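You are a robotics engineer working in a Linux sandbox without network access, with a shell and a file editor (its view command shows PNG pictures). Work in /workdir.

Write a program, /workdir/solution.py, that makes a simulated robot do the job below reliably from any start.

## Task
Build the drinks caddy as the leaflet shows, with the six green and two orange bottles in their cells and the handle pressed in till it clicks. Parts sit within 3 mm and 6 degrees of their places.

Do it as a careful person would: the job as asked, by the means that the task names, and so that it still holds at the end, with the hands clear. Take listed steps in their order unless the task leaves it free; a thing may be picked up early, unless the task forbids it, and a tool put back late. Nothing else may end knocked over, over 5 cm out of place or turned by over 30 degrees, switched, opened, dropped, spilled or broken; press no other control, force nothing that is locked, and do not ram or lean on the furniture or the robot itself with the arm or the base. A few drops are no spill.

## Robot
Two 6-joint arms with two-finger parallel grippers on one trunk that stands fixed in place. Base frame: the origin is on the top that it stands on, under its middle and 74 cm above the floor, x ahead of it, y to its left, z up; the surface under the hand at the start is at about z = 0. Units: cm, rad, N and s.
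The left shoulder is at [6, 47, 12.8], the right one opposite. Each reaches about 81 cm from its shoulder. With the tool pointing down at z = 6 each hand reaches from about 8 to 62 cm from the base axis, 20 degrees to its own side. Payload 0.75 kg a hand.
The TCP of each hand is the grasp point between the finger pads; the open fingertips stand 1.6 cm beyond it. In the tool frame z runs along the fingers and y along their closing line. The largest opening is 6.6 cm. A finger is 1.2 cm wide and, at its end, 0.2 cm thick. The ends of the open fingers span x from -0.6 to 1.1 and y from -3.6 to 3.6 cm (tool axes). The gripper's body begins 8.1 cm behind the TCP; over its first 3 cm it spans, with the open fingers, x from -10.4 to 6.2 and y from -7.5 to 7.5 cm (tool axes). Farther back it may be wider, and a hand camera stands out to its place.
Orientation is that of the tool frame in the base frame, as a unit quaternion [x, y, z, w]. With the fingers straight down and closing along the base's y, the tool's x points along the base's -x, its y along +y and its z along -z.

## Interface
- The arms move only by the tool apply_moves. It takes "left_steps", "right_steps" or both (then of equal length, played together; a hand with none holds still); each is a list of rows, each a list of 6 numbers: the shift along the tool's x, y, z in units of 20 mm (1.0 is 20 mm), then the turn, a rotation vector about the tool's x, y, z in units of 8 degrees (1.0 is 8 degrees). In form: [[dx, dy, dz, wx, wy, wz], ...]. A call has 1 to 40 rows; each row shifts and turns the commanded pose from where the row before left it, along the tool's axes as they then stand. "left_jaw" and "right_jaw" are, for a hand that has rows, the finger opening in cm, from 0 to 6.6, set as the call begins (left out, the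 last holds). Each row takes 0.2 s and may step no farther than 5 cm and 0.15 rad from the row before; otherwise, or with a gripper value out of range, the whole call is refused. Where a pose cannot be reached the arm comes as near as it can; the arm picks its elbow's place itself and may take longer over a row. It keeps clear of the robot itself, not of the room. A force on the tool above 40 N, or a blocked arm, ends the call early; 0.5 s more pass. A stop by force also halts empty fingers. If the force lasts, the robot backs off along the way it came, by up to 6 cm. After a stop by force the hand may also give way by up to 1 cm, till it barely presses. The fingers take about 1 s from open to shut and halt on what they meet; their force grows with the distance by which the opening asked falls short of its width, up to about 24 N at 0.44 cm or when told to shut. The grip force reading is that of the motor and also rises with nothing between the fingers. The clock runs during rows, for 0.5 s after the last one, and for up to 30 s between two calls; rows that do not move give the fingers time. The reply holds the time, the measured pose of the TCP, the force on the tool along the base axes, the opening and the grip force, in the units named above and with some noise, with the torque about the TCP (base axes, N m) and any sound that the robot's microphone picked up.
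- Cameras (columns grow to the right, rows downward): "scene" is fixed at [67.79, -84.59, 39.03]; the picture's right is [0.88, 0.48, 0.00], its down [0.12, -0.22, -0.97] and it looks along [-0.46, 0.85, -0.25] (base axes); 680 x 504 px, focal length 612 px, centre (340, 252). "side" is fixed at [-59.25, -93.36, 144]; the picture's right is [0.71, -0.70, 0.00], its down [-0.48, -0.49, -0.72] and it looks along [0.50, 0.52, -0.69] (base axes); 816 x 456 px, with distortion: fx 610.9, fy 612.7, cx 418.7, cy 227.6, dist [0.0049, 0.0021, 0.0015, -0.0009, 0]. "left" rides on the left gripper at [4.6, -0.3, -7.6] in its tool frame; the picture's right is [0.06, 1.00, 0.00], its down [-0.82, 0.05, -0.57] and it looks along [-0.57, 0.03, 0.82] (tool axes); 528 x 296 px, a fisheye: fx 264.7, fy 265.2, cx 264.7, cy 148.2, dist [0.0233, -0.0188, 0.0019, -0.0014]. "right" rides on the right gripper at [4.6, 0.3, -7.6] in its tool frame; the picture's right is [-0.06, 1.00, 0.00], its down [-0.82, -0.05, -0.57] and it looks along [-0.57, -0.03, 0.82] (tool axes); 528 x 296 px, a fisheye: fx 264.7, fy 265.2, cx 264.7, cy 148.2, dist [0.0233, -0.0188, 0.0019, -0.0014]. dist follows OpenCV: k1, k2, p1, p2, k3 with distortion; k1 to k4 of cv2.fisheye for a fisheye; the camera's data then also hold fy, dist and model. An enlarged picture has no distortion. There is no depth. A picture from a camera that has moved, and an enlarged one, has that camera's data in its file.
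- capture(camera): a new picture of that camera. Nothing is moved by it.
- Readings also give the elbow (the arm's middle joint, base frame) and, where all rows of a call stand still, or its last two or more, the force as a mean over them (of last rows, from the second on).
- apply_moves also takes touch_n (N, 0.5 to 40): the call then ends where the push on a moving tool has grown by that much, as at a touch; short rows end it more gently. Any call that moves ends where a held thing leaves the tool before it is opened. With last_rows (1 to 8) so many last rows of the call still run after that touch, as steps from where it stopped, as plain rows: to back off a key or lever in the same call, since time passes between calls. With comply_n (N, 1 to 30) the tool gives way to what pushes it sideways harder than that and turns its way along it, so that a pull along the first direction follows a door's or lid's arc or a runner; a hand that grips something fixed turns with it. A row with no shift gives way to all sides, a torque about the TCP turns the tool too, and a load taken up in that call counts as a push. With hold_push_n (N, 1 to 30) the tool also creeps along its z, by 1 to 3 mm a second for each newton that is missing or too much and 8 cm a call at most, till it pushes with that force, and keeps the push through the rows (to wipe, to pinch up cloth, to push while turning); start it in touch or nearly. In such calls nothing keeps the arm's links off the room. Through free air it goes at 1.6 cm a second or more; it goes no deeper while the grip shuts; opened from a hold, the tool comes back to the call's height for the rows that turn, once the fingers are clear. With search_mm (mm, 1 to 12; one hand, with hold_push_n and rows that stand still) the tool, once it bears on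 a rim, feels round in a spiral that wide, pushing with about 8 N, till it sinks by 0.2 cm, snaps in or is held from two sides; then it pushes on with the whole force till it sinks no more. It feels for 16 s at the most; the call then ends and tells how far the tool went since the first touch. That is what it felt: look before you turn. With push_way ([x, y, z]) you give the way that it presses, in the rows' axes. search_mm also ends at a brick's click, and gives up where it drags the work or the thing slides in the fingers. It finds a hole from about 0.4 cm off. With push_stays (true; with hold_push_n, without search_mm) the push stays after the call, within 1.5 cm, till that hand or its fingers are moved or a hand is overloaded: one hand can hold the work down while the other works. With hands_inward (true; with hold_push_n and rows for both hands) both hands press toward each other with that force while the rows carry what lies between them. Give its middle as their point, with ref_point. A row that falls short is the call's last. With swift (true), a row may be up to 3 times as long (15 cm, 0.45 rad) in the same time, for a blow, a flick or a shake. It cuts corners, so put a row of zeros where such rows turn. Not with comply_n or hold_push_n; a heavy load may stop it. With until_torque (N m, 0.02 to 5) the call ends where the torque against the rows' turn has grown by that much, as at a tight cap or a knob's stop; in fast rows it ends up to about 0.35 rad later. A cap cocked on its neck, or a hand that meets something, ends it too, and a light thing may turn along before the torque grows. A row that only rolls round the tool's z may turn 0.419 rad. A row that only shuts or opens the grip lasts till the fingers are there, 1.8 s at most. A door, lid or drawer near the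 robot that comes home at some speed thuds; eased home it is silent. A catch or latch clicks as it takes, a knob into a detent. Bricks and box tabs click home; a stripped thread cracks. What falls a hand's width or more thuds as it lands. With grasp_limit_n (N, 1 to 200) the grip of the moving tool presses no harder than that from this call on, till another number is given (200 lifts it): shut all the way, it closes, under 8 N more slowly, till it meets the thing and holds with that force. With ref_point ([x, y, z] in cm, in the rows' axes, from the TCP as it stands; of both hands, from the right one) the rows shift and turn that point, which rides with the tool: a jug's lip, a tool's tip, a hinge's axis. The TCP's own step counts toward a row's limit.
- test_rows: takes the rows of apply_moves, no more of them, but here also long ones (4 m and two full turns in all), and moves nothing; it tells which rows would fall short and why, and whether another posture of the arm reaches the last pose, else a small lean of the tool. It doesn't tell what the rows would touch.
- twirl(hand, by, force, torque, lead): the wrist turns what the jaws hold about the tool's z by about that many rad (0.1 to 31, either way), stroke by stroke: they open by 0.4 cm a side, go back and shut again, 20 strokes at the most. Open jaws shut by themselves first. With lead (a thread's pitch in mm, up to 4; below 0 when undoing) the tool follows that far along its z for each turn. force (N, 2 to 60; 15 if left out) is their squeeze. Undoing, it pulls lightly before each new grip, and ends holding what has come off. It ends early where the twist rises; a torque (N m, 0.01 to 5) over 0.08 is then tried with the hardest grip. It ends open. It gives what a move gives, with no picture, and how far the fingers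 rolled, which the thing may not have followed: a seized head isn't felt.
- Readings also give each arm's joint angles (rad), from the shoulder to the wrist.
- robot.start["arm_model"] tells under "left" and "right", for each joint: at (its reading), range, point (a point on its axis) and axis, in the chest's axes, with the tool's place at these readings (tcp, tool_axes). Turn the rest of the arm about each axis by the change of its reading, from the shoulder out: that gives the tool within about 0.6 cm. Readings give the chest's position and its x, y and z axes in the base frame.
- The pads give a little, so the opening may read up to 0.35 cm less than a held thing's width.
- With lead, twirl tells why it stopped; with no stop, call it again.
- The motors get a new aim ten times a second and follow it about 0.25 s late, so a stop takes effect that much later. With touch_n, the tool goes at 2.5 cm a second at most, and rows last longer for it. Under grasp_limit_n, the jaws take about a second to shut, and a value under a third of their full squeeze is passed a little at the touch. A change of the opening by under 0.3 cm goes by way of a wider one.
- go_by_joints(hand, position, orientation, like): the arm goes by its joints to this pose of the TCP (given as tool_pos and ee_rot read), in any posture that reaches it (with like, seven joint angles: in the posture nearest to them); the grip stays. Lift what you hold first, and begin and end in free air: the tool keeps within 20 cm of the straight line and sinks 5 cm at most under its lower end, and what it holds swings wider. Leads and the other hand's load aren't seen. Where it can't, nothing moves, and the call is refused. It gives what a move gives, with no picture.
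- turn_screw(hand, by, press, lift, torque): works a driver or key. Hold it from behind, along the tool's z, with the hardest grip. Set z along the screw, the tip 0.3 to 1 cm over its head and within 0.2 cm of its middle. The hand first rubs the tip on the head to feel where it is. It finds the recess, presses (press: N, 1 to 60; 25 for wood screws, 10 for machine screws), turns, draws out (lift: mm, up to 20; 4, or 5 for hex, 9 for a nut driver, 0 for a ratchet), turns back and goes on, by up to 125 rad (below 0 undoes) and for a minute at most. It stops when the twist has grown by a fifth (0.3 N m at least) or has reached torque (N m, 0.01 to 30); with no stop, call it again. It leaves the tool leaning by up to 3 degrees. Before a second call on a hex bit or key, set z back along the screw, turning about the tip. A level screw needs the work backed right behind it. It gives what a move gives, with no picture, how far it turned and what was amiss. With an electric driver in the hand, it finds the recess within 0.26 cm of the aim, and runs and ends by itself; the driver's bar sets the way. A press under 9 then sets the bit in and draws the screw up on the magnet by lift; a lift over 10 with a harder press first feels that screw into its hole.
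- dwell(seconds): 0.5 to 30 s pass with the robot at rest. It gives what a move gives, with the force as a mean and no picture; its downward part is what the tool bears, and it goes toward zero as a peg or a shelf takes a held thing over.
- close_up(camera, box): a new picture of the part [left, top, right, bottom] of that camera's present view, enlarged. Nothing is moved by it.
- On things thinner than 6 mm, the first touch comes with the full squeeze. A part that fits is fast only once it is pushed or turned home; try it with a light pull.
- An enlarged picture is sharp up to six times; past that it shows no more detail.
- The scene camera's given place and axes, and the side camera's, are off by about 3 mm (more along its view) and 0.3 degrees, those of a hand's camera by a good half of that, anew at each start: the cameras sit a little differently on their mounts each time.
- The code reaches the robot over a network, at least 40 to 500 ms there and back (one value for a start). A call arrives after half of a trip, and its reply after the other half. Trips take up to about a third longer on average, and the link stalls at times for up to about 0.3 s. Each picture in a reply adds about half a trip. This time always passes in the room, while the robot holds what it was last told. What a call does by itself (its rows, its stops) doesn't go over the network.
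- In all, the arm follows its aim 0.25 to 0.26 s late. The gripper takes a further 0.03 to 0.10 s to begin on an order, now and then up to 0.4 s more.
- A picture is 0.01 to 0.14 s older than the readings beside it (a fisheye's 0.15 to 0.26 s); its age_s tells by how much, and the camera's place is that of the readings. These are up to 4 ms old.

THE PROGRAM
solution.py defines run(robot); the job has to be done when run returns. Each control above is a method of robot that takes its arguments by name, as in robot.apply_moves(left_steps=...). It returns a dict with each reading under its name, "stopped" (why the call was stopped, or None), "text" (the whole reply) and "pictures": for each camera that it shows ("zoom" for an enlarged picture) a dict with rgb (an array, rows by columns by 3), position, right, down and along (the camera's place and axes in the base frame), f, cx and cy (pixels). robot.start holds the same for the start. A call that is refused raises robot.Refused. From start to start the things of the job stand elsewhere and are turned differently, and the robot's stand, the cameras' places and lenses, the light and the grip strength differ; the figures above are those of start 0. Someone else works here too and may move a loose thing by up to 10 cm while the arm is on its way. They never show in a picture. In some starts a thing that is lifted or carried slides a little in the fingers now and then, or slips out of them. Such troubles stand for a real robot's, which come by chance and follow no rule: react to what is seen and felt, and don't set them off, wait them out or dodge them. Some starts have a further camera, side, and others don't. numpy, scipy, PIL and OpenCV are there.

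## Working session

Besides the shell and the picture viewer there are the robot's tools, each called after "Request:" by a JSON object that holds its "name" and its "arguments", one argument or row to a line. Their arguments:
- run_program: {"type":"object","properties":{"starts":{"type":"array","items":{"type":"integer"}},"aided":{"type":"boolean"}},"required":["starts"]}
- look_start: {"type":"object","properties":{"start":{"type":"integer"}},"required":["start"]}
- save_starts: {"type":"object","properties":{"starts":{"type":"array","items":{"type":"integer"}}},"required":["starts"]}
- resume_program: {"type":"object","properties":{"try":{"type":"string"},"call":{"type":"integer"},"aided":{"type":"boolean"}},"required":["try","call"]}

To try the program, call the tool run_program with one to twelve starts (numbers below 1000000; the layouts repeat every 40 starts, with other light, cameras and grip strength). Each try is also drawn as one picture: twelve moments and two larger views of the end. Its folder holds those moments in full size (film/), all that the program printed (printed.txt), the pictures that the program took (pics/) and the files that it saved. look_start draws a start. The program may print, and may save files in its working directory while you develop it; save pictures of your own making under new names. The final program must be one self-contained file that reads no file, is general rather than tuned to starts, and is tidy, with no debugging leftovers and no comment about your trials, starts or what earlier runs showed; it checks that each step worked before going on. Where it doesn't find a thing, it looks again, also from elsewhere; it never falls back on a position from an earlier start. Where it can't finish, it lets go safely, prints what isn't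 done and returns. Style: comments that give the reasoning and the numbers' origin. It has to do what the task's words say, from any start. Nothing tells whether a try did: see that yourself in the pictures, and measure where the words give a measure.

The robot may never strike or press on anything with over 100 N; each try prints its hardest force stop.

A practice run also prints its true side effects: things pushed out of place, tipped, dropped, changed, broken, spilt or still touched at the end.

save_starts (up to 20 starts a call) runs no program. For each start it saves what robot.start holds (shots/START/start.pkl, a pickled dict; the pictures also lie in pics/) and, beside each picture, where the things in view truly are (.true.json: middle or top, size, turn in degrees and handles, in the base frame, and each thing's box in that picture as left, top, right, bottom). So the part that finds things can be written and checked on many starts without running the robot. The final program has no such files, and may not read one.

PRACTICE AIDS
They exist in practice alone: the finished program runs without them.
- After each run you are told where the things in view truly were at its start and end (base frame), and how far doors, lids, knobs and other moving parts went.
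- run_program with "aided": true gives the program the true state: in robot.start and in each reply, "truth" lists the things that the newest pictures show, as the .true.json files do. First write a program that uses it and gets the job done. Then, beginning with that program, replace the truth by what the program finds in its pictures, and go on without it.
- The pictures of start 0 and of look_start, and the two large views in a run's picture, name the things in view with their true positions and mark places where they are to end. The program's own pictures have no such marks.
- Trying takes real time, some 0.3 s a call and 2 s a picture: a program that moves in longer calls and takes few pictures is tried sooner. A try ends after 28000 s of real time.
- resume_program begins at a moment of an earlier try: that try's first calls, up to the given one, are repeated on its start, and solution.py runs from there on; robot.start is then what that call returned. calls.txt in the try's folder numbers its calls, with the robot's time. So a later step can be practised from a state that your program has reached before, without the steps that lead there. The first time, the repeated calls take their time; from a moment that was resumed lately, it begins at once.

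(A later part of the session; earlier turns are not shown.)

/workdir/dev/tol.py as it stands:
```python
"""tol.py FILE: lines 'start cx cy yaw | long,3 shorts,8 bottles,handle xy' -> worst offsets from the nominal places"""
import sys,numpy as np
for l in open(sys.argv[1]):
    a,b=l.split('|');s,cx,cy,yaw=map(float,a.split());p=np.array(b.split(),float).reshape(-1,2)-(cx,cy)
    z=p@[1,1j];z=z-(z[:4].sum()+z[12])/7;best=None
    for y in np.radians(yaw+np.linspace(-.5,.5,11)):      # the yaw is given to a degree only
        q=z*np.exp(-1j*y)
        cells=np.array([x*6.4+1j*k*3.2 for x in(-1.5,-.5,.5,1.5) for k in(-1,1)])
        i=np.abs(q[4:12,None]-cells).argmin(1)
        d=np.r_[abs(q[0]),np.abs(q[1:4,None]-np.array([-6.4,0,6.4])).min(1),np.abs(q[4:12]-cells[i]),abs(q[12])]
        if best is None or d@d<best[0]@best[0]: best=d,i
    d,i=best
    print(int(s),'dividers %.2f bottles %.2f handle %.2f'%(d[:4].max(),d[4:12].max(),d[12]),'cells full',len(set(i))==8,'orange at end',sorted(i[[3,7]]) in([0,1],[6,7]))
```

Request:
{"name": "run_program", "arguments": {
  "starts": [355,356,357,358,360,362,364,365,367,368,372,380]
}}

```text
start 355: the program ran to its end; ended at 1049 s after 535 calls; force stops 0; side effects: none; picture: runs/030_start355/film.png
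truly, at the start (base frame, cm): drinks caddy middle [22.3, 18.5, 3.5], turned -179.0 degrees; long divider middle [51.4, 46.7, 4.3], turned -89.0 degrees; short divider middle [33.5, 46.3, 4.3], turned -89.0 degrees; short divider middle [39.5, 46.5, 4.3], turned -89.0 degrees; short divider middle [45.4, 46.6, 4.3], turned -89.0 degrees; lime soda bottle middle [28.2, 2.3, 7.6], turned -51.0 degrees; lime soda bottle middle [63.9, -4.9, 7.6], turned -32.0 degrees; lime soda bottle middle [36.3, -12.5, 7.6], turned -149.0 degrees; orange soda bottle middle [33.5, -30.8, 7.6], turned 6.0 degrees; lime soda bottle middle [52.0, -30.6, 7.6], turned 18.0 degrees; lime soda bottle middle [26.0, -18.0, 7.6], turned 83.0 degrees; lime soda bottle middle [11.4, -34.6, 7.6], turned 139.0 degrees; orange soda bottle middle [18.0, -1.9, 7.6], turned -132.0 degrees; caddy handle middle [47.1, 9.9, 11.2], turned -96.0 degrees; divider holder middle [42.4, 46.5, 1.3], turned -89.0 degrees; handle holder middle [47.1, 9.9, 2.0], turned -96.0 degrees
truly, at the end (base frame, cm): drinks caddy middle [22.3, 18.5, 3.5], turned -179.0 degrees; long divider middle [22.3, 18.5, 4.6], turned 1.0 degrees; short divider middle [28.7, 18.5, 4.6], turned -89.0 degrees; short divider middle [15.9, 18.3, 4.6], turned -89.0 degrees; short divider middle [22.3, 18.4, 4.6], turned 91.0 degrees; lime soda bottle middle [31.9, 21.6, 8.7], turned -28.0 degrees; lime soda bottle middle [32.0, 15.4, 8.7], turned 7.0 degrees; lime soda bottle middle [19.0, 21.6, 8.7], turned -126.0 degrees; orange soda bottle middle [12.9, 15.2, 8.7], turned 15.0 degrees; lime soda bottle middle [25.4, 15.4, 8.7], turned 30.0 degrees; lime soda bottle middle [25.5, 21.6, 8.7], turned 122.0 degrees; lime soda bottle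 middle [19.1, 15.2, 8.7], turned 71.0 degrees; orange soda bottle middle [12.6, 21.4, 8.7], turned -109.0 degrees; caddy handle middle [22.3, 18.5, 13.4], turned 1.0 degrees; divider holder middle [42.3, 46.5, 1.3], turned -89.0 degrees
The caddy is built.

start 356: the program ran to its end; ended at 1306 s after 566 calls; force stops 0; side effects: none; picture: runs/030_start356/film.png
truly, at the start (base frame, cm): drinks caddy middle [28.1, 15.0, 3.5], turned -154.0 degrees; long divider middle [38.7, 48.0, 4.3], turned -80.0 degrees; short divider middle [21.0, 44.9, 4.3], turned -80.0 degrees; short divider middle [26.9, 45.9, 4.3], turned -80.0 degrees; short divider middle [32.8, 47.0, 4.3], turned -80.0 degrees; lime soda bottle middle [39.9, -21.7, 7.6], turned -34.0 degrees; lime soda bottle middle [34.4, -36.4, 7.6], turned 70.0 degrees; lime soda bottle middle [54.2, -10.5, 7.6], turned 64.0 degrees; orange soda bottle middle [29.8, -22.8, 7.6], turned 174.0 degrees; lime soda bottle middle [33.9, -4.4, 7.6], turned -37.0 degrees; lime soda bottle middle [44.8, -36.3, 7.6], turned -71.0 degrees; lime soda bottle middle [15.0, -6.3, 7.6], turned 162.0 degrees; orange soda bottle middle [8.3, -21.3, 7.6], turned 19.0 degrees; caddy handle middle [56.0, 12.0, 11.2], turned -90.0 degrees; handle holder middle [56.0, 12.0, 2.0], turned -90.0 degrees; divider holder middle [29.8, 46.5, 1.3], turned -80.0 degrees
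truly, at the end (base frame, cm): drinks caddy middle [28.1, 15.1, 3.5], turned -154.0 degrees; long divider middle [28.1, 15.1, 4.6], turned 26.0 degrees; short divider middle [33.9, 17.9, 4.6], turned -65.0 degrees; short divider middle [28.1, 15.1, 4.6], turned -64.0 degrees; short divider middle [22.3, 12.3, 4.6], turned -64.0 degrees; lime soda bottle middle [23.9, 16.5, 8.7], turned -70.0 degrees; lime soda bottle middle [26.6, 10.8, 8.7], turned 96.0 degrees; lime soda bottle middle [29.6, 19.4, 8.7], turned 82.0 degrees; orange soda bottle middle [18.0, 13.9, 8.7], turned -171.0 degrees; lime soda bottle middle [38.1, 16.2, 8.7], turned -63.0 degrees; lime soda bottle middle [32.3, 13.6, 8.7], turned -83.0 degrees; lime soda bottle middle [35.3, 22.1, 8.7], turned -120.0 degrees; orange soda bottle middle [21.0, 8.0, 8.7], turned 8.0 degrees; caddy handle middle [28.1, 15.1, 13.4], turned -154.0 degrees; divider holder middle [29.6, 46.4, 1.3], turned -80.0 degrees
Setback: the right arm stopped: stopped in row 8 (right hand): the held thing left the tool; the commanded pose is now the measured one
Setback: the right arm stopped: stopped in row 9 (right hand): the held thing left the tool; the commanded pose is now the measured one
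The caddy is built.

start 357: the program ran to its end; ended at 1281 s after 559 calls; force stops 0; side effects: none; picture: runs/030_start357/film.png
truly, at the start (base frame, cm): drinks caddy middle [26.0, -0.5, 3.5], turned -150.0 degrees; long divider middle [45.0, 36.7, 4.3], turned -70.0 degrees; short divider middle [28.1, 30.4, 4.3], turned -70.0 degrees; short divider middle [33.8, 32.5, 4.3], turned -70.0 degrees; short divider middle [39.4, 34.6, 4.3], turned -70.0 degrees; lime soda bottle middle [23.3, -33.7, 7.6], turned 14.0 degrees; lime soda bottle middle [45.5, -32.5, 7.6], turned 112.0 degrees; lime soda bottle middle [55.8, -34.9, 7.6], turned 38.0 degrees; orange soda bottle middle [8.9, -20.5, 7.6], turned -70.0 degrees; lime soda bottle middle [36.3, -25.9, 7.6], turned -93.0 degrees; lime soda bottle middle [24.9, -22.9, 7.6], turned -57.0 degrees; lime soda bottle middle [70.4, -9.9, 7.6], turned 159.0 degrees; orange soda bottle middle [51.7, -23.1, 7.6], turned -70.0 degrees; caddy handle middle [49.8, 2.1, 11.2], turned -91.0 degrees; divider holder middle [36.6, 33.6, 1.3], turned -70.0 degrees; handle holder middle [49.8, 2.1, 2.0], turned -91.0 degrees
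truly, at the end (base frame, cm): drinks caddy middle [26.0, -0.4, 3.5], turned -150.0 degrees; long divider middle [26.0, -0.4, 4.6], turned -150.0 degrees; short divider middle [31.6, 2.8, 4.6], turned -60.0 degrees; short divider middle [26.0, -0.4, 4.6], turned -60.0 degrees; short divider middle [20.5, -3.6, 4.6], turned -60.0 degrees; lime soda bottle middle [21.6, 0.7, 8.7], turned 52.0 degrees; lime soda bottle middle [25.0, -4.8, 8.7], turned 157.0 degrees; lime soda bottle middle [30.3, -1.4, 8.7], turned 90.0 degrees; orange soda bottle middle [19.3, -7.8, 8.7], turned -77.0 degrees; lime soda bottle middle [27.3, 4.1, 8.7], turned -72.0 degrees; lime soda bottle middle [35.9, 1.5, 8.7], turned -50.0 degrees; lime soda bottle middle [32.7, 7.1, 8.7], turned 122.0 degrees; orange soda bottle middle [16.0, -2.4, 8.7], turned -17.0 degrees; caddy handle middle [26.0, -0.4, 13.4], turned -150.0 degrees; divider holder middle [36.5, 33.5, 1.3], turned -70.0 degrees
Setback: the green bottle has slipped out of the fingers
The caddy is built.

start 358: the program ran to its end; ended at 1196 s after 567 calls; force stops 0; side effects: none; picture: runs/030_start358/film.png
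truly, at the start (base frame, cm): drinks caddy middle [25.8, 1.4, 3.5], turned -162.0 degrees; long divider middle [43.0, 35.1, 4.3], turned -66.0 degrees; short divider middle [26.5, 27.9, 4.3], turned -66.0 degrees; short divider middle [32.0, 30.3, 4.3], turned -66.0 degrees; short divider middle [37.5, 32.7, 4.3], turned -66.0 degrees; lime soda bottle middle [42.2, -39.1, 7.6], turned 61.0 degrees; lime soda bottle middle [5.6, -21.5, 7.6], turned -41.0 degrees; lime soda bottle middle [51.3, -49.6, 7.6], turned -73.0 degrees; orange soda bottle middle [34.2, -60.5, 7.6], turned 135.0 degrees; lime soda bottle middle [19.0, -17.3, 7.6], turned 136.0 degrees; lime soda bottle middle [39.1, -16.1, 7.6], turned 4.0 degrees; lime soda bottle middle [24.4, -38.7, 7.6], turned -148.0 degrees; orange soda bottle middle [29.1, -18.8, 7.6], turned -137.0 degrees; caddy handle middle [54.9, -8.5, 11.2], turned -74.0 degrees; handle holder middle [54.9, -8.5, 2.0], turned -74.0 degrees; divider holder middle [34.8, 31.5, 1.3], turned -66.0 degrees
truly, at the end (base frame, cm): drinks caddy middle [25.8, 1.4, 3.5], turned -162.0 degrees; long divider middle [25.8, 1.4, 4.6], turned 18.0 degrees; short divider middle [19.8, -0.5, 4.6], turned -72.0 degrees; short divider middle [31.9, 3.4, 4.6], turned -72.0 degrees; short divider middle [25.8, 1.4, 4.6], turned -72.0 degrees; lime soda bottle middle [36.0, 1.4, 8.7], turned 116.0 degrees; lime soda bottle middle [23.7, -2.6, 8.7], turned -74.0 degrees; lime soda bottle middle [34.1, 7.4, 8.7], turned 12.0 degrees; orange soda bottle middle [17.7, -4.7, 8.7], turned -128.0 degrees; lime soda bottle middle [21.8, 3.6, 8.7], turned 145.0 degrees; lime soda bottle middle [28.0, 5.6, 8.7], turned 29.0 degrees; lime soda bottle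 middle [29.8, -0.6, 8.7], turned -107.0 degrees; orange soda bottle middle [15.7, 1.4, 8.7], turned -111.0 degrees; caddy handle middle [25.8, 1.4, 13.4], turned 18.0 degrees; divider holder middle [34.6, 31.5, 1.3], turned -66.0 degrees
The caddy is built.

start 360: the program ran to its end; ended at 1019 s after 496 calls; force stops 0; side effects: none; picture: runs/030_start360/film.png
truly, at the start (base frame, cm): drinks caddy middle [30.8, 13.7, 3.5], turned 104.0 degrees; long divider middle [51.1, 46.9, 4.3], turned -89.0 degrees; short divider middle [33.1, 46.4, 4.3], turned -89.0 degrees; short divider middle [39.1, 46.6, 4.3], turned -89.0 degrees; short divider middle [45.1, 46.8, 4.3], turned -89.0 degrees; lime soda bottle middle [37.6, -11.5, 7.6], turned -11.0 degrees; lime soda bottle middle [29.2, -8.4, 7.6], turned 173.0 degrees; lime soda bottle middle [11.7, -6.9, 7.6], turned 118.0 degrees; orange soda bottle middle [55.6, -18.8, 7.6], turned -140.0 degrees; lime soda bottle middle [15.2, -23.4, 7.6], turned 94.0 degrees; lime soda bottle middle [18.4, -35.0, 7.6], turned 159.0 degrees; lime soda bottle middle [36.4, -22.2, 7.6], turned -81.0 degrees; orange soda bottle middle [35.8, -35.9, 7.6], turned 58.0 degrees; caddy handle middle [52.8, 9.1, 11.2], turned -80.0 degrees; handle holder middle [52.8, 9.1, 2.0], turned -80.0 degrees; divider holder middle [42.1, 46.7, 1.3], turned -89.0 degrees
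truly, at the end (base frame, cm): drinks caddy middle [30.8, 13.8, 3.5], turned 104.0 degrees; long divider middle [30.8, 13.7, 4.6], turned -76.0 degrees; short divider middle [32.4, 7.5, 4.6], turned -166.0 degrees; short divider middle [29.3, 20.0, 4.6], turned -166.0 degrees; short divider middle [30.8, 13.7, 4.6], turned -166.0 degrees; lime soda bottle middle [33.1, 17.6, 8.7], turned -49.0 degrees; lime soda bottle middle [31.6, 23.9, 8.7], turned -166.0 degrees; lime soda bottle middle [25.4, 22.1, 8.7], turned 155.0 degrees; orange soda bottle middle [36.2, 5.2, 8.7], turned -118.0 degrees; lime soda bottle middle [28.4, 9.9, 8.7], turned 115.0 degrees; lime soda bottle middle [26.8, 16.2, 8.7], turned 136.0 degrees; lime soda bottle middle [34.5, 11.4, 8.7], turned -134.0 degrees; orange soda bottle middle [30.1, 3.7, 8.7], turned 110.0 degrees; caddy handle middle [30.8, 13.8, 13.4], turned -76.0 degrees; divider holder middle [42.3, 46.7, 1.3], turned -88.0 degrees
The caddy is built.

start 362: the program ran to its end; ended at 1001 s after 529 calls; force stops 0; side effects: none; picture: runs/030_start362/film.png
truly, at the start (base frame, cm): drinks caddy middle [39.0, -0.1, 3.5], turned -89.0 degrees; long divider middle [40.4, 29.8, 4.3], turned -76.0 degrees; short divider middle [22.9, 25.5, 4.3], turned -76.0 degrees; short divider middle [28.7, 26.9, 4.3], turned -76.0 degrees; short divider middle [34.5, 28.4, 4.3], turned -76.0 degrees; lime soda bottle middle [61.7, -27.0, 7.6], turned 74.0 degrees; lime soda bottle middle [24.6, -2.8, 7.6], turned -69.0 degrees; lime soda bottle middle [37.4, -25.6, 7.6], turned 101.0 degrees; orange soda bottle middle [58.2, -39.0, 7.6], turned -91.0 degrees; lime soda bottle middle [33.1, -39.4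, 7.6], turned 137.0 degrees; lime soda bottle middle [15.3, -7.4, 7.6], turned 91.0 degrees; lime soda bottle middle [24.9, -52.8, 7.6], turned -11.0 degrees; orange soda bottle middle [19.5, -34.7, 7.6], turned -68.0 degrees; caddy handle middle [52.2, -10.5, 11.2], turned -87.0 degrees; handle holder middle [52.2, -10.5, 2.0], turned -87.0 degrees; divider holder middle [31.6, 27.6, 1.3], turned -76.0 degrees
truly, at the end (base frame, cm): drinks caddy middle [38.8, 0.0, 3.5], turned -89.0 degrees; long divider middle [38.8, 0.0, 4.6], turned -89.0 degrees; short divider middle [38.7, 6.3, 4.6], turned -179.0 degrees; short divider middle [39.0, -6.5, 4.6], turned 1.0 degrees; short divider middle [38.9, 0.0, 4.6], turned 1.0 degrees; lime soda bottle middle [42.0, 3.2, 8.7], turned 53.0 degrees; lime soda bottle middle [35.5, 9.6, 8.7], turned -45.0 degrees; lime soda bottle middle [42.3, -3.2, 8.7], turned 109.0 degrees; orange soda bottle middle [42.4, -9.5, 8.7], turned -52.0 degrees; lime soda bottle middle [35.5, 3.1, 8.7], turned -165.0 degrees; lime soda bottle middle [41.7, 9.8, 8.7], turned 130.0 degrees; lime soda bottle middle [35.8, -3.2, 8.7], turned 58.0 degrees; orange soda bottle middle [36.0, -9.7, 8.7], turned -59.0 degrees; caddy handle middle [38.8, 0.0, 13.4], turned -89.0 degrees; divider holder middle [31.6, 27.6, 1.3], turned -76.0 degrees
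The caddy is built.

start 364: the program ran to its end; ended at 1039 s after 538 calls; force stops 0; side effects: none; picture: runs/030_start364/film.png
truly, at the start (base frame, cm): drinks caddy middle [31.0, 12.4, 3.5], turned -80.0 degrees; long divider middle [37.0, 43.1, 4.3], turned -83.0 degrees; short divider middle [19.1, 41.0, 4.3], turned -83.0 degrees; short divider middle [25.0, 41.7, 4.3], turned -83.0 degrees; short divider middle [31.0, 42.4, 4.3], turned -83.0 degrees; lime soda bottle middle [50.6, -28.7, 7.6], turned 157.0 degrees; lime soda bottle middle [28.4, -9.2, 7.6], turned 50.0 degrees; lime soda bottle middle [5.7, -19.0, 7.6], turned 84.0 degrees; orange soda bottle middle [34.1, -46.8, 7.6], turned 154.0 degrees; lime soda bottle middle [12.7, 0.7, 7.6], turned 41.0 degrees; lime soda bottle middle [34.7, -18.3, 7.6], turned -93.0 degrees; lime soda bottle middle [41.2, -28.6, 7.6], turned 2.0 degrees; orange soda bottle middle [17.1, -36.3, 7.6], turned -94.0 degrees; caddy handle middle [48.7, 1.4, 11.2], turned -95.0 degrees; handle holder middle [48.7, 1.4, 2.0], turned -95.0 degrees; divider holder middle [28.0, 42.0, 1.3], turned -83.0 degrees
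truly, at the end (base frame, cm): drinks caddy middle [31.0, 12.4, 3.5], turned -81.0 degrees; long divider middle [31.0, 12.4, 4.6], turned -81.0 degrees; short divider middle [29.9, 18.7, 4.6], turned 10.0 degrees; short divider middle [31.0, 12.4, 4.6], turned -171.0 degrees; short divider middle [32.1, 6.2, 4.6], turned 9.0 degrees; lime soda bottle middle [28.3, 8.9, 8.7], turned -157.0 degrees; lime soda bottle middle [32.7, 22.5, 8.7], turned 82.0 degrees; lime soda bottle middle [33.6, 15.9, 8.7], turned 56.0 degrees; orange soda bottle middle [29.4, 2.4, 8.7], turned -129.0 degrees; lime soda bottle middle [26.3, 21.2, 8.7], turned 73.0 degrees; lime soda bottle middle [34.7, 9.9, 8.7], turned -46.0 degrees; lime soda bottle middle [27.3, 15.1, 8.7], turned -26.0 degrees; orange soda bottle middle [35.7, 3.7, 8.7], turned -32.0 degrees; caddy handle middle [31.0, 12.4, 13.4], turned -81.0 degrees; divider holder middle [28.0, 42.0, 1.3], turned -83.0 degrees
The caddy is built.

start 365: the program ran to its end; ended at 1133 s after 540 calls; force stops 0; side effects: none; picture: runs/030_start365/film.png
truly, at the start (base frame, cm): drinks caddy middle [36.5, 2.8, 3.5], turned -87.0 degrees; long divider middle [39.7, 33.1, 4.3], turned -108.0 degrees; short divider middle [22.6, 38.5, 4.3], turned -108.0 degrees; short divider middle [28.3, 36.7, 4.3], turned -108.0 degrees; short divider middle [34.0, 34.9, 4.3], turned -108.0 degrees; lime soda bottle middle [40.8, -27.8, 7.6], turned -64.0 degrees; lime soda bottle middle [29.0, -20.4, 7.6], turned -99.0 degrees; lime soda bottle middle [42.9, -19.7, 7.6], turned 93.0 degrees; orange soda bottle middle [22.8, 2.7, 7.6], turned -37.0 degrees; lime soda bottle middle [43.0, -37.5, 7.6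], turned -18.0 degrees; lime soda bottle middle [12.7, -10.2, 7.6], turned -128.0 degrees; lime soda bottle middle [56.5, -42.5, 7.6], turned 99.0 degrees; orange soda bottle middle [29.2, -32.3, 7.6], turned 79.0 degrees; caddy handle middle [51.7, -2.6, 11.2], turned -87.0 degrees; handle holder middle [51.7, -2.6, 2.0], turned -87.0 degrees; divider holder middle [31.2, 35.8, 1.3], turned -108.0 degrees
truly, at the end (base frame, cm): drinks caddy middle [36.4, 3.0, 3.5], turned -87.0 degrees; long divider middle [36.4, 3.0, 4.6], turned 93.0 degrees; short divider middle [36.4, 3.0, 4.6], turned 2.0 degrees; short divider middle [36.7, -3.3, 4.6], turned -177.0 degrees; short divider middle [36.2, 9.4, 4.6], turned -178.0 degrees; lime soda bottle middle [39.8, 0.1, 8.7], turned -39.0 degrees; lime soda bottle middle [33.1, 6.2, 8.7], turned -89.0 degrees; lime soda bottle middle [33.4, -0.2, 8.7], turned 118.0 degrees; orange soda bottle middle [33.8, -6.7, 8.7], turned -41.0 degrees; lime soda bottle middle [33.0, 12.4, 8.7], turned -38.0 degrees; lime soda bottle middle [39.1, 12.5, 8.7], turned -72.0 degrees; lime soda bottle middle [39.6, 6.5, 8.7], turned 140.0 degrees; orange soda bottle middle [40.1, -6.5, 8.7], turned 90.0 degrees; caddy handle middle [36.4, 3.0, 13.4], turned -87.0 degrees; divider holder middle [31.1, 35.8, 1.3], turned -108.0 degrees
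The caddy is built.

start 367: the program ran to its end; ended at 1086 s after 525 calls; force stops 0; side effects: none; picture: runs/030_start367/film.png
truly, at the start (base frame, cm): drinks caddy middle [32.2, 11.7, 3.5], turned -91.0 degrees; long divider middle [40.0, 45.7, 4.3], turned -74.0 degrees; short divider middle [22.7, 40.6, 4.3], turned -74.0 degrees; short divider middle [28.5, 42.3, 4.3], turned -74.0 degrees; short divider middle [34.3, 44.0, 4.3], turned -74.0 degrees; lime soda bottle middle [53.0, -24.6, 7.6], turned -56.0 degrees; lime soda bottle middle [15.8, -16.4, 7.6], turned -137.0 degrees; lime soda bottle middle [42.1, -20.9, 7.6], turned -50.0 degrees; orange soda bottle middle [15.0, -6.5, 7.6], turned 13.0 degrees; lime soda bottle middle [25.2, -15.5, 7.6], turned 41.0 degrees; lime soda bottle middle [14.0, 7.1, 7.6], turned 131.0 degrees; lime soda bottle middle [46.6, -34.3, 7.6], turned -85.0 degrees; orange soda bottle middle [25.6, -42.6, 7.6], turned 72.0 degrees; caddy handle middle [49.6, 5.6, 11.2], turned -97.0 degrees; handle holder middle [49.6, 5.6, 2.0], turned -97.0 degrees; divider holder middle [31.4, 43.2, 1.3], turned -74.0 degrees
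truly, at the end (base frame, cm): drinks caddy middle [32.2, 11.7, 3.5], turned -91.0 degrees; long divider middle [32.2, 11.8, 4.6], turned -91.0 degrees; short divider middle [32.2, 5.3, 4.6], turned -1.0 degrees; short divider middle [32.2, 11.8, 4.6], turned -1.0 degrees; short divider middle [32.3, 18.1, 4.6], turned -1.0 degrees; lime soda bottle middle [35.4, 8.6, 8.7], turned -3.0 degrees; lime soda bottle middle [35.5, 14.9, 8.7], turned -85.0 degrees; lime soda bottle middle [29.0, 8.7, 8.7], turned -28.0 degrees; orange soda bottle middle [35.2, 2.1, 8.7], turned -11.0 degrees; lime soda bottle middle [29.3, 21.3, 8.7], turned 78.0 degrees; lime soda bottle middle [35.4, 21.2, 8.7], turned 168.0 degrees; lime soda bottle middle [29.1, 15.1, 8.7], turned -94.0 degrees; orange soda bottle middle [28.8, 2.4, 8.7], turned 124.0 degrees; caddy handle middle [32.2, 11.7, 13.4], turned -91.0 degrees; divider holder middle [31.3, 43.1, 1.3], turned -74.0 degrees
The caddy is built.

start 368: the program ran to its end; ended at 1199 s after 580 calls; force stops 0; side effects: none; picture: runs/030_start368/film.png
truly, at the start (base frame, cm): drinks caddy middle [31.8, 18.2, 3.5], turned 92.0 degrees; long divider middle [49.6, 45.7, 4.3], turned -83.0 degrees; short divider middle [31.7, 43.6, 4.3], turned -83.0 degrees; short divider middle [37.7, 44.3, 4.3], turned -83.0 degrees; short divider middle [43.6, 45.0, 4.3], turned -83.0 degrees; lime soda bottle middle [39.3, -2.9, 7.6], turned 11.0 degrees; lime soda bottle middle [18.9, -28.9, 7.6], turned 80.0 degrees; lime soda bottle middle [34.7, -29.5, 7.6], turned 179.0 degrees; orange soda bottle middle [14.9, -15.0, 7.6], turned 164.0 degrees; lime soda bottle middle [41.0, -16.1, 7.6], turned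 -75.0 degrees; lime soda bottle middle [47.4, -29.8, 7.6], turned 145.0 degrees; lime soda bottle middle [30.2, -8.7, 7.6], turned 175.0 degrees; orange soda bottle middle [17.4, 8.2, 7.6], turned 17.0 degrees; caddy handle middle [50.7, 5.5, 11.2], turned -89.0 degrees; handle holder middle [50.7, 5.5, 2.0], turned -89.0 degrees; divider holder middle [40.7, 44.7, 1.3], turned -83.0 degrees
truly, at the end (base frame, cm): drinks caddy middle [31.8, 18.2, 3.5], turned 92.0 degrees; long divider middle [31.8, 18.2, 4.6], turned -88.0 degrees; short divider middle [31.6, 24.6, 4.6], turned 2.0 degrees; short divider middle [31.8, 18.2, 4.6], turned 2.0 degrees; short divider middle [32.0, 11.9, 4.6], turned 2.0 degrees; lime soda bottle middle [34.9, 21.6, 8.7], turned 21.0 degrees; lime soda bottle middle [28.7, 15.1, 8.7], turned 119.0 degrees; lime soda bottle middle [35.1, 15.1, 8.7], turned -84.0 degrees; orange soda bottle middle [28.8, 8.6, 8.7], turned 159.0 degrees; lime soda bottle middle [34.6, 28.0, 8.7], turned -65.0 degrees; lime soda bottle middle [28.3, 21.2, 8.7], turned -115.0 degrees; lime soda bottle middle [28.1, 27.6, 8.7], turned -161.0 degrees; orange soda bottle middle [35.4, 8.8, 8.7], turned 58.0 degrees; caddy handle middle [31.8, 18.2, 13.4], turned -88.0 degrees; divider holder middle [40.5, 44.6, 1.3], turned -83.0 degrees
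The caddy is built.

start 372: the program ran to its end; ended at 1034 s after 521 calls; force stops 0; side effects: none; picture: runs/030_start372/film.png
truly, at the start (base frame, cm): drinks caddy middle [24.8, 7.9, 3.5], turned -12.0 degrees; long divider middle [54.4, 37.9, 4.3], turned -87.0 degrees; short divider middle [36.4, 37.1, 4.3], turned -87.0 degrees; short divider middle [42.4, 37.4, 4.3], turned -87.0 degrees; short divider middle [48.4, 37.6, 4.3], turned -87.0 degrees; lime soda bottle middle [68.1, -17.4, 7.6], turned 88.0 degrees; lime soda bottle middle [22.9, -32.7, 7.6], turned -103.0 degrees; lime soda bottle middle [59.3, -40.5, 7.6], turned -69.0 degrees; orange soda bottle middle [8.0, -32.6, 7.6], turned -144.0 degrees; lime soda bottle middle [32.7, -27.2, 7.6], turned 103.0 degrees; lime soda bottle middle [51.2, -19.3, 7.6], turned 91.0 degrees; lime soda bottle middle [59.1, -22.0, 7.6], turned 70.0 degrees; orange soda bottle middle [38.4, -13.5, 7.6], turned 131.0 degrees; caddy handle middle [50.1, 3.2, 11.2], turned -90.0 degrees; handle holder middle [50.1, 3.2, 2.0], turned -90.0 degrees; divider holder middle [45.4, 37.5, 1.3], turned -87.0 degrees
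truly, at the end (base frame, cm): drinks caddy middle [24.8, 8.1, 3.5], turned -12.0 degrees; long divider middle [24.8, 8.1, 4.6], turned 168.0 degrees; short divider middle [18.6, 9.4, 4.6], turned -102.0 degrees; short divider middle [24.8, 8.1, 4.6], turned -101.0 degrees; short divider middle [31.0, 6.8, 4.6], turned -102.0 degrees; lime soda bottle middle [28.5, 10.5, 8.7], turned 144.0 degrees; lime soda bottle middle [14.8, 7.0, 8.7], turned -93.0 degrees; lime soda bottle middle [16.0, 13.3, 8.7], turned 2.0 degrees; orange soda bottle middle [35.0, 9.4, 8.7], turned -178.0 degrees; lime soda bottle middle [27.2, 4.5, 8.7], turned 129.0 degrees; lime soda bottle middle [22.3, 11.9, 8.7], turned 87.0 degrees; lime soda bottle middle [21.1, 5.6, 8.7], turned 96.0 degrees; orange soda bottle middle [33.6, 3.1, 8.7], turned 112.0 degrees; caddy handle middle [24.8, 8.1, 13.4], turned -12.0 degrees; divider holder middle [45.2, 37.5, 1.3], turned -87.0 degrees
The caddy is built.

start 380: the program ran to its end; ended at 1589 s after 733 calls; force stops 0; side effects: none; picture: runs/030_start380/film.png
truly, at the start (base frame, cm): drinks caddy middle [29.6, 16.6, 3.5], turned 126.0 degrees; long divider middle [54.5, 47.3, 4.3], turned -90.0 degrees; short divider middle [36.5, 47.3, 4.3], turned -90.0 degrees; short divider middle [42.5, 47.3, 4.3], turned -90.0 degrees; short divider middle [48.5, 47.3, 4.3], turned -90.0 degrees; lime soda bottle middle [40.7, -21.8, 7.6], turned 13.0 degrees; lime soda bottle middle [15.0, -30.4, 7.6], turned 23.0 degrees; lime soda bottle middle [37.1, -12.8, 7.6], turned -109.0 degrees; orange soda bottle middle [37.7, -41.8, 7.6], turned -13.0 degrees; lime soda bottle middle [55.3, -14.1, 7.6], turned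 81.0 degrees; lime soda bottle middle [37.7, -32.7, 7.6], turned -174.0 degrees; lime soda bottle middle [59.5, -31.2, 7.6], turned 40.0 degrees; orange soda bottle middle [23.7, -15.5, 7.6], turned -18.0 degrees; caddy handle middle [55.5, 11.5, 11.2], turned -86.0 degrees; handle holder middle [55.5, 11.5, 2.0], turned -86.0 degrees; divider holder middle [45.5, 47.3, 1.3], turned -90.0 degrees
truly, at the end (base frame, cm): drinks caddy middle [29.6, 16.6, 3.5], turned 126.0 degrees; long divider middle [29.6, 16.6, 4.6], turned -54.0 degrees; short divider middle [29.7, 16.5, 4.6], turned -144.0 degrees; short divider middle [33.4, 11.5, 4.6], turned -144.0 degrees; short divider middle [25.8, 21.8, 4.6], turned -143.0 degrees; lime soda bottle middle [34.2, 16.0, 8.7], turned -44.0 degrees; lime soda bottle middle [30.4, 21.2, 8.7], turned 58.0 degrees; lime soda bottle middle [21.4, 22.3, 8.7], turned -112.0 degrees; orange soda bottle middle [32.8, 7.0, 8.7], turned 43.0 degrees; lime soda bottle middle [25.2, 17.4, 8.7], turned 155.0 degrees; lime soda bottle middle [26.4, 26.2, 8.7], turned -149.0 degrees; lime soda bottle middle [28.9, 12.2, 8.7], turned 99.0 degrees; orange soda bottle middle [37.9, 10.7, 8.7], turned -34.0 degrees; caddy handle middle [29.6, 16.6, 13.4], turned -54.0 degrees; divider holder middle [44.8, 47.3, 1.3], turned -89.0 degrees
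Setback: the right arm stopped: stopped in row 16 (right hand): the held thing left the tool; the commanded pose is now the measured one
Setback: the right arm can't reach that far
Setback: the right arm can't reach that far
Setback: the right arm stopped: stopped in row 3 (right hand): the held thing left the tool; the commanded pose is now the measured one
Setback: the right arm stopped: stopped in row 11 (right hand): the held thing left the tool; the commanded pose is now the measured one
The caddy is built.
```

```bash
cd /workdir && cat > /tmp/t030.txt <<'E'
355 22.3 18.5 -179|22.3 18.5 28.7 18.5 15.9 18.3 22.3 18.4 31.9 21.6 32.0 15.4 19.0 21.6 12.9 15.2 25.4 15.4 25.5 21.6 19.1 15.2 12.6 21.4 22.3 18.5
356 28.1 15.1 -154|28.1 15.1 33.9 17.9 28.1 15.1 22.3 12.3 23.9 16.5 26.6 10.8 29.6 19.4 18.0 13.9 38.1 16.2 32.3 13.6 35.3 22.1 21.0 8.0 28.1 15.1
357 26.0 -0.4 -150|26.0 -0.4 31.6 2.8 26.0 -0.4 20.5 -3.6 21.6 0.7 25.0 -4.8 30.3 -1.4 19.3 -7.8 27.3 4.1 35.9 1.5 32.7 7.1 16.0 -2.4 26.0 -0.4
358 25.8 1.4 -162|25.8 1.4 19.8 -0.5 31.9 3.4 25.8 1.4 36.0 1.4 23.7 -2.6 34.1 7.4 17.7 -4.7 21.8 3.6 28.0 5.6 29.8 -0.6 15.7 1.4 25.8 1.4
360 30.8 13.8 104|30.8 13.7 32.4 7.5 29.3 20.0 30.8 13.7 33.1 17.6 31.6 23.9 25.4 22.1 36.2 5.2 28.4 9.9 26.8 16.2 34.5 11.4 30.1 3.7 30.8 13.8
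362 38.8 0.0 -89|38.8 0.0 38.7 6.3 39.0 -6.5 38.9 0.0 42.0 3.2 35.5 9.6 42.3 -3.2 42.4 -9.5 35.5 3.1 41.7 9.8 35.8 -3.2 36.0 -9.7 38.8 0.0
364 31.0 12.4 -81|31.0 12.4 29.9 18.7 31.0 12.4 32.1 6.2 28.3 8.9 32.7 22.5 33.6 15.9 29.4 2.4 26.3 21.2 34.7 9.9 27.3 15.1 35.7 3.7 31.0 12.4
365 36.4 3.0 -87|36.4 3.0 36.4 3.0 36.7 -3.3 36.2 9.4 39.8 0.1 33.1 6.2 33.4 -0.2 33.8 -6.7 33.0 12.4 39.1 12.5 39.6 6.5 40.1 -6.5 36.4 3.0
367 32.2 11.7 -91|32.2 11.8 32.2 5.3 32.2 11.8 32.3 18.1 35.4 8.6 35.5 14.9 29.0 8.7 35.2 2.1 29.3 21.3 35.4 21.2 29.1 15.1 28.8 2.4 32.2 11.7
368 31.8 18.2 92|31.8 18.2 31.6 24.6 31.8 18.2 32.0 11.9 34.9 21.6 28.7 15.1 35.1 15.1 28.8 8.6 34.6 28.0 28.3 21.2 28.1 27.6 35.4 8.8 31.8 18.2
372 24.8 8.1 -12|24.8 8.1 18.6 9.4 24.8 8.1 31.0 6.8 28.5 10.5 14.8 7.0 16.0 13.3 35.0 9.4 27.2 4.5 22.3 11.9 21.1 5.6 33.6 3.1 24.8 8.1
380 29.6 16.6 126|29.6 16.6 29.7 16.5 33.4 11.5 25.8 21.8 34.2 16.0 30.4 21.2 21.4 22.3 32.8 7.0 25.2 17.4 26.4 26.2 28.9 12.2 37.9 10.7 29.6 16.6
E
python3 dev/tol.py /tmp/t030.txt; for s in 380 356 357; do echo $s; awk 'NF>=4{c=($4=="apply_moves")?"m":($4=="capture")?"C":($4=="close_up")?"z":($4=="test_rows")?"t":"g"; if($1%100==0) printf "\n[%d]",$1; printf "%s",c}' runs/030_start$s/calls.txt | tail -n +2; echo; done; md5sum solution.py; sed -n 1,45p solution.py; grep -n -i "start [0-9]\|trial\|earlier run\|open(\|pickle" solution.py
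```

```text
355 dividers 0.08 bottles 0.18 handle 0.04 cells full True orange at end True
356 dividers 0.04 bottles 0.19 handle 0.00 cells full True orange at end True
357 dividers 0.04 bottles 0.20 handle 0.01 cells full True orange at end True
358 dividers 0.10 bottles 0.20 handle 0.02 cells full True orange at end True
360 dividers 0.06 bottles 0.20 handle 0.05 cells full True orange at end True
362 dividers 0.08 bottles 0.20 handle 0.04 cells full True orange at end True
364 dividers 0.11 bottles 0.23 handle 0.01 cells full True orange at end True
365 dividers 0.08 bottles 0.26 handle 0.02 cells full True orange at end True
367 dividers 0.10 bottles 0.22 handle 0.03 cells full True orange at end True
368 dividers 0.09 bottles 0.21 handle 0.01 cells full True orange at end True
372 dividers 0.07 bottles 0.20 handle 0.00 cells full True orange at end True
380 dividers 0.13 bottles 0.17 handle 0.01 cells full True orange at end True
380
[100]mmmmmzzCzmmmmmzCmmmmmmmzzCzmCzCmmmmmmzzCzmmmmmzCmmmmmmzzCzmtmmmCzCmmmmmmzzzzzzzgmmCCCCmmCzCmmmmmmzzz
[200]zmmCCCCmmmmCmCmCmCmCmCCmmmzzzzmmmmmmmzzzzmmmCzCmmmmmzzzzmmmmmmmmmmmmmmmzzzzmmCzCmmmmmmzzzzmzzmmmmmmm
[300]mmmmmmmmmzzzzmmmmmmmmmmzzzzmmCzCmmmmmzzzzmzzmmmmmmmmmmmmmmmzzzzmtmmmCzCmmmmmmzzzzmzzmmmmmmmmmmmmmmzz
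[400]zzmtmmCzCmmmmmzzzzmmmmmmzzzzmmCzCmmmmmzzzzmzzmmmmmmmmmmmmmmmzzzzmmmmmmmmmzzzzmmCzCmmmmmmzzzzzzzmmgmm
[500]CCCCmmCzCmmmmmzzzzzzgmmCCCCmmCzCmmmmmmzzzzmmmmmmmmzzzzmmmCzCmmmmmmmzzzzmzzmmmmmmmmmmmmmzzzzmmmmmmmmm
[600]zzzzmtmmCzCmmmmmmzzzzmzzmmmmmmmmmmmmmzzzzmmCzCmmmmmmmmmzzzzmzzmmmmmmmmmmmmmmmzzzzmmmmmmmmmzzzzmmCzCm
[700]mmmmmmzzzzmzzmmmmmzzmmmmmmmmzzzzmm
356
[100]mCzCmmmmmzzCzmmmmmzCmmmmmmzzCzmCzCmmmmmzzCzmmmmmzCmmmmmmmmzzCzmmCzCmmmmmzzzzmmmmmmmmmmmmmzzzzmmCzCmm
[200]mmmmzzzzmzzmmmmmmmmmmmmmmmmzzzzmmmmmmmmmmmzzzzmmmCzCmmmmmmzzzzzzzgmmCCCCmmCzCmmmmmzzzzmzzmmmmmmmmmmm
[300]mmzzzzmmmmmmmmzzzztmmCzCmmmmmmzzzzzzzmgmCCCCmtmmCzCmmmmmzzzzmzzmmmmmmmmmmmmmzzzzmmCzCmmmmmmmzzzzmzzm
[400]mmmmmmmmmmmmzzzzmmCzCmmmmmmzzzzmzzmmmmmmmmmmmmmzzzzmtmmCzCmmmmmzzzzmzzmmmmmmmmmmmmmzzzztmmCzCmmmmmzz
[500]zzmzzmmmmmmmmmmmmmzzzzmtmmmCzCmmmmmmzzzzmzzmmmmmzCmmmmmmmmmmzzzzmmm
357
[100]mmmmmzzCzmmmmmzCmmmmmmzzCztmmCzCmmmmmzzCzmmmmmzCmmmmmmzzCzmtmmCzCmmmmmzzzzmmmmmmmmmmmmmzzzzmmCzCmmmm
[200]mmzzzzmzzmmmmmmmmmmmmmzzzzmmCzCmmmmmzzzzmzzmmmmmmmmmmmmmmmmzzzzmmmmmmmmmmmzzzzmmCzCmmmmmzzzzzzmmCCCC
[300]mtmmCzCmmmmmzzzzmzzmmmmmmmmmmmmmmzzzzmmmmmmmmzzzzmmCzCmmmmmzzzzmzzmmmmmmmmmmmmmzzzzmmmCzCmmmmmmzzzzm
[400]mmmmmmmzzzzmmCzCmmmmmzzzzmzzmmmmmmmmmmmmmzzzzmmCzCmmmmmzzzzmzzmmmmmmmmmmmmmmzzzztmCzCmmmmmmzzzzmzzmm
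[500]mmmmmmmmmmmmzzzzmmmCzCmmmmmmmzzzzmzzmmmmmzzmmmmmmmmmmzzzzmmm
18d043fa8c12577403122ce27b95f1a0  solution.py
"""Builds the drinks caddy in the leaflet's order: long divider, short dividers, green bottles, orange bottles, handle.

The parts have about a millimetre of play, while the arms' readings are several millimetres and degrees off. So all
is measured in pictures: known shapes are fitted to edges, and one filter turns the fits into the things' poses and
the arms' true offsets. One hand carries a part while the other hand's camera watches it go in. Each grip is checked
by the fingers' opening, each seated part by a look, and the handle by its click. After a setback the robot gets
clear, looks round and plans anew from what it finds.
"""

import collections
import contextlib
import functools
import itertools

import cv2
import numpy as np
from scipy import ndimage
from scipy.optimize import linear_sum_assignment
from scipy.spatial.distance import cdist
from scipy.spatial.transform import Rotation

# --------------------------------------------------------------------------
# Geometry. Lengths are in cm, angles in rad; a pose is a 4 x 4 matrix.
# --------------------------------------------------------------------------

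DEG = np.pi / 180
X, Y, Z = np.eye(3)
norm, inverse = np.linalg.norm, np.linalg.inv


def turn(vector):
    """Rotation matrix of a rotation vector, or of each of many."""
    return Rotation.from_rotvec(vector).as_matrix()


def turn_about(axis, angles):
    """Rotation matrix for an angle about an axis, or for each of many angles."""
    return turn(np.multiply.outer(angles, axis))


def turn_vector(matrix):
    return Rotation.from_matrix(matrix).as_rotvec()


def pose(place=(0, 0, 0), axes=(X, Y, Z)):
```

View /workdir/runs/030_start380/film.png

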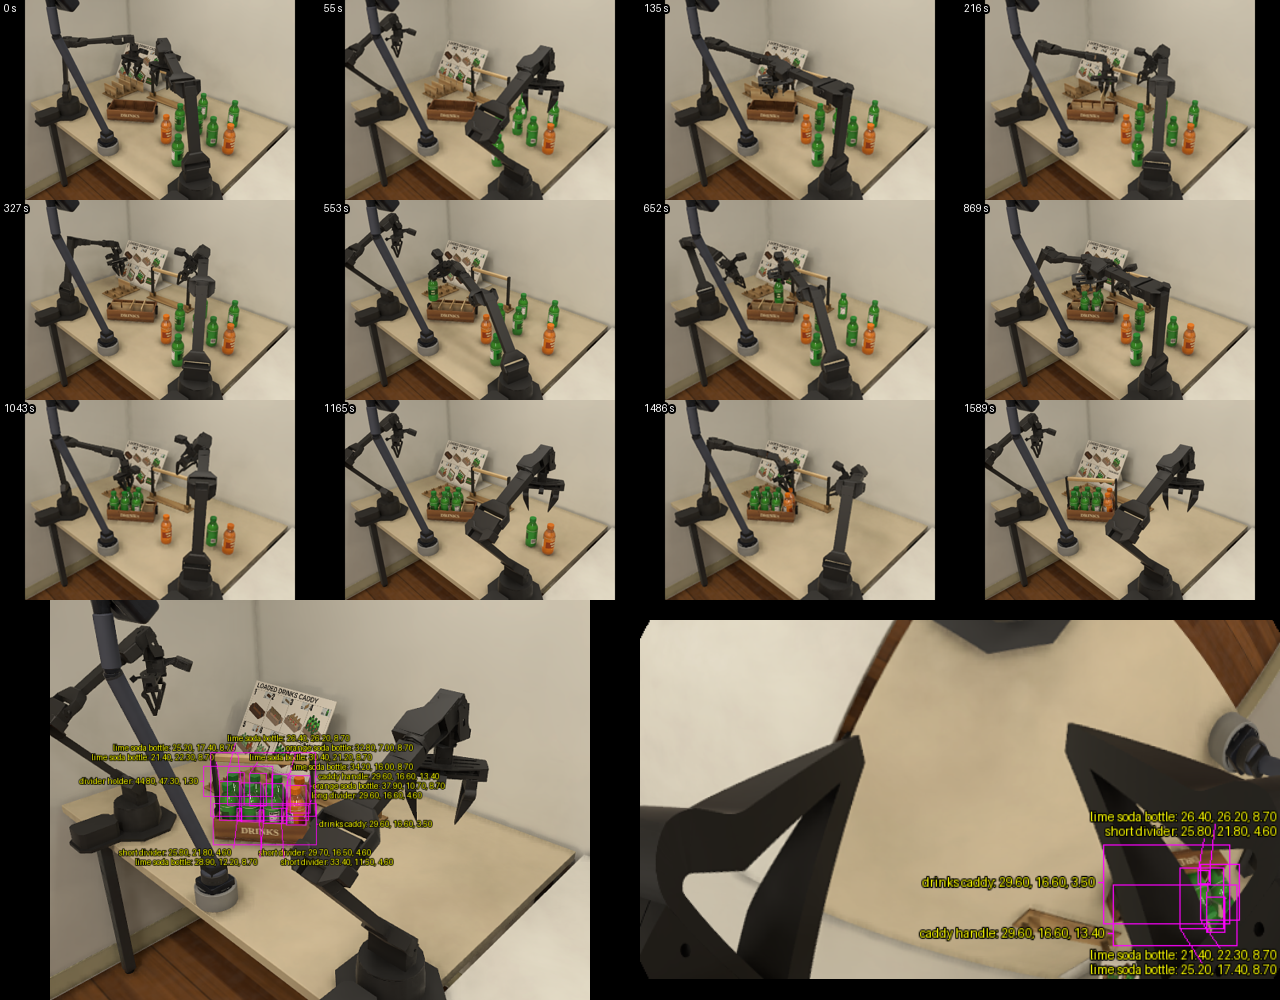

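```bash
cd /workdir; md5sum solution.py
```

```text
18d043fa8c12577403122ce27b95f1a0  solution.py
```

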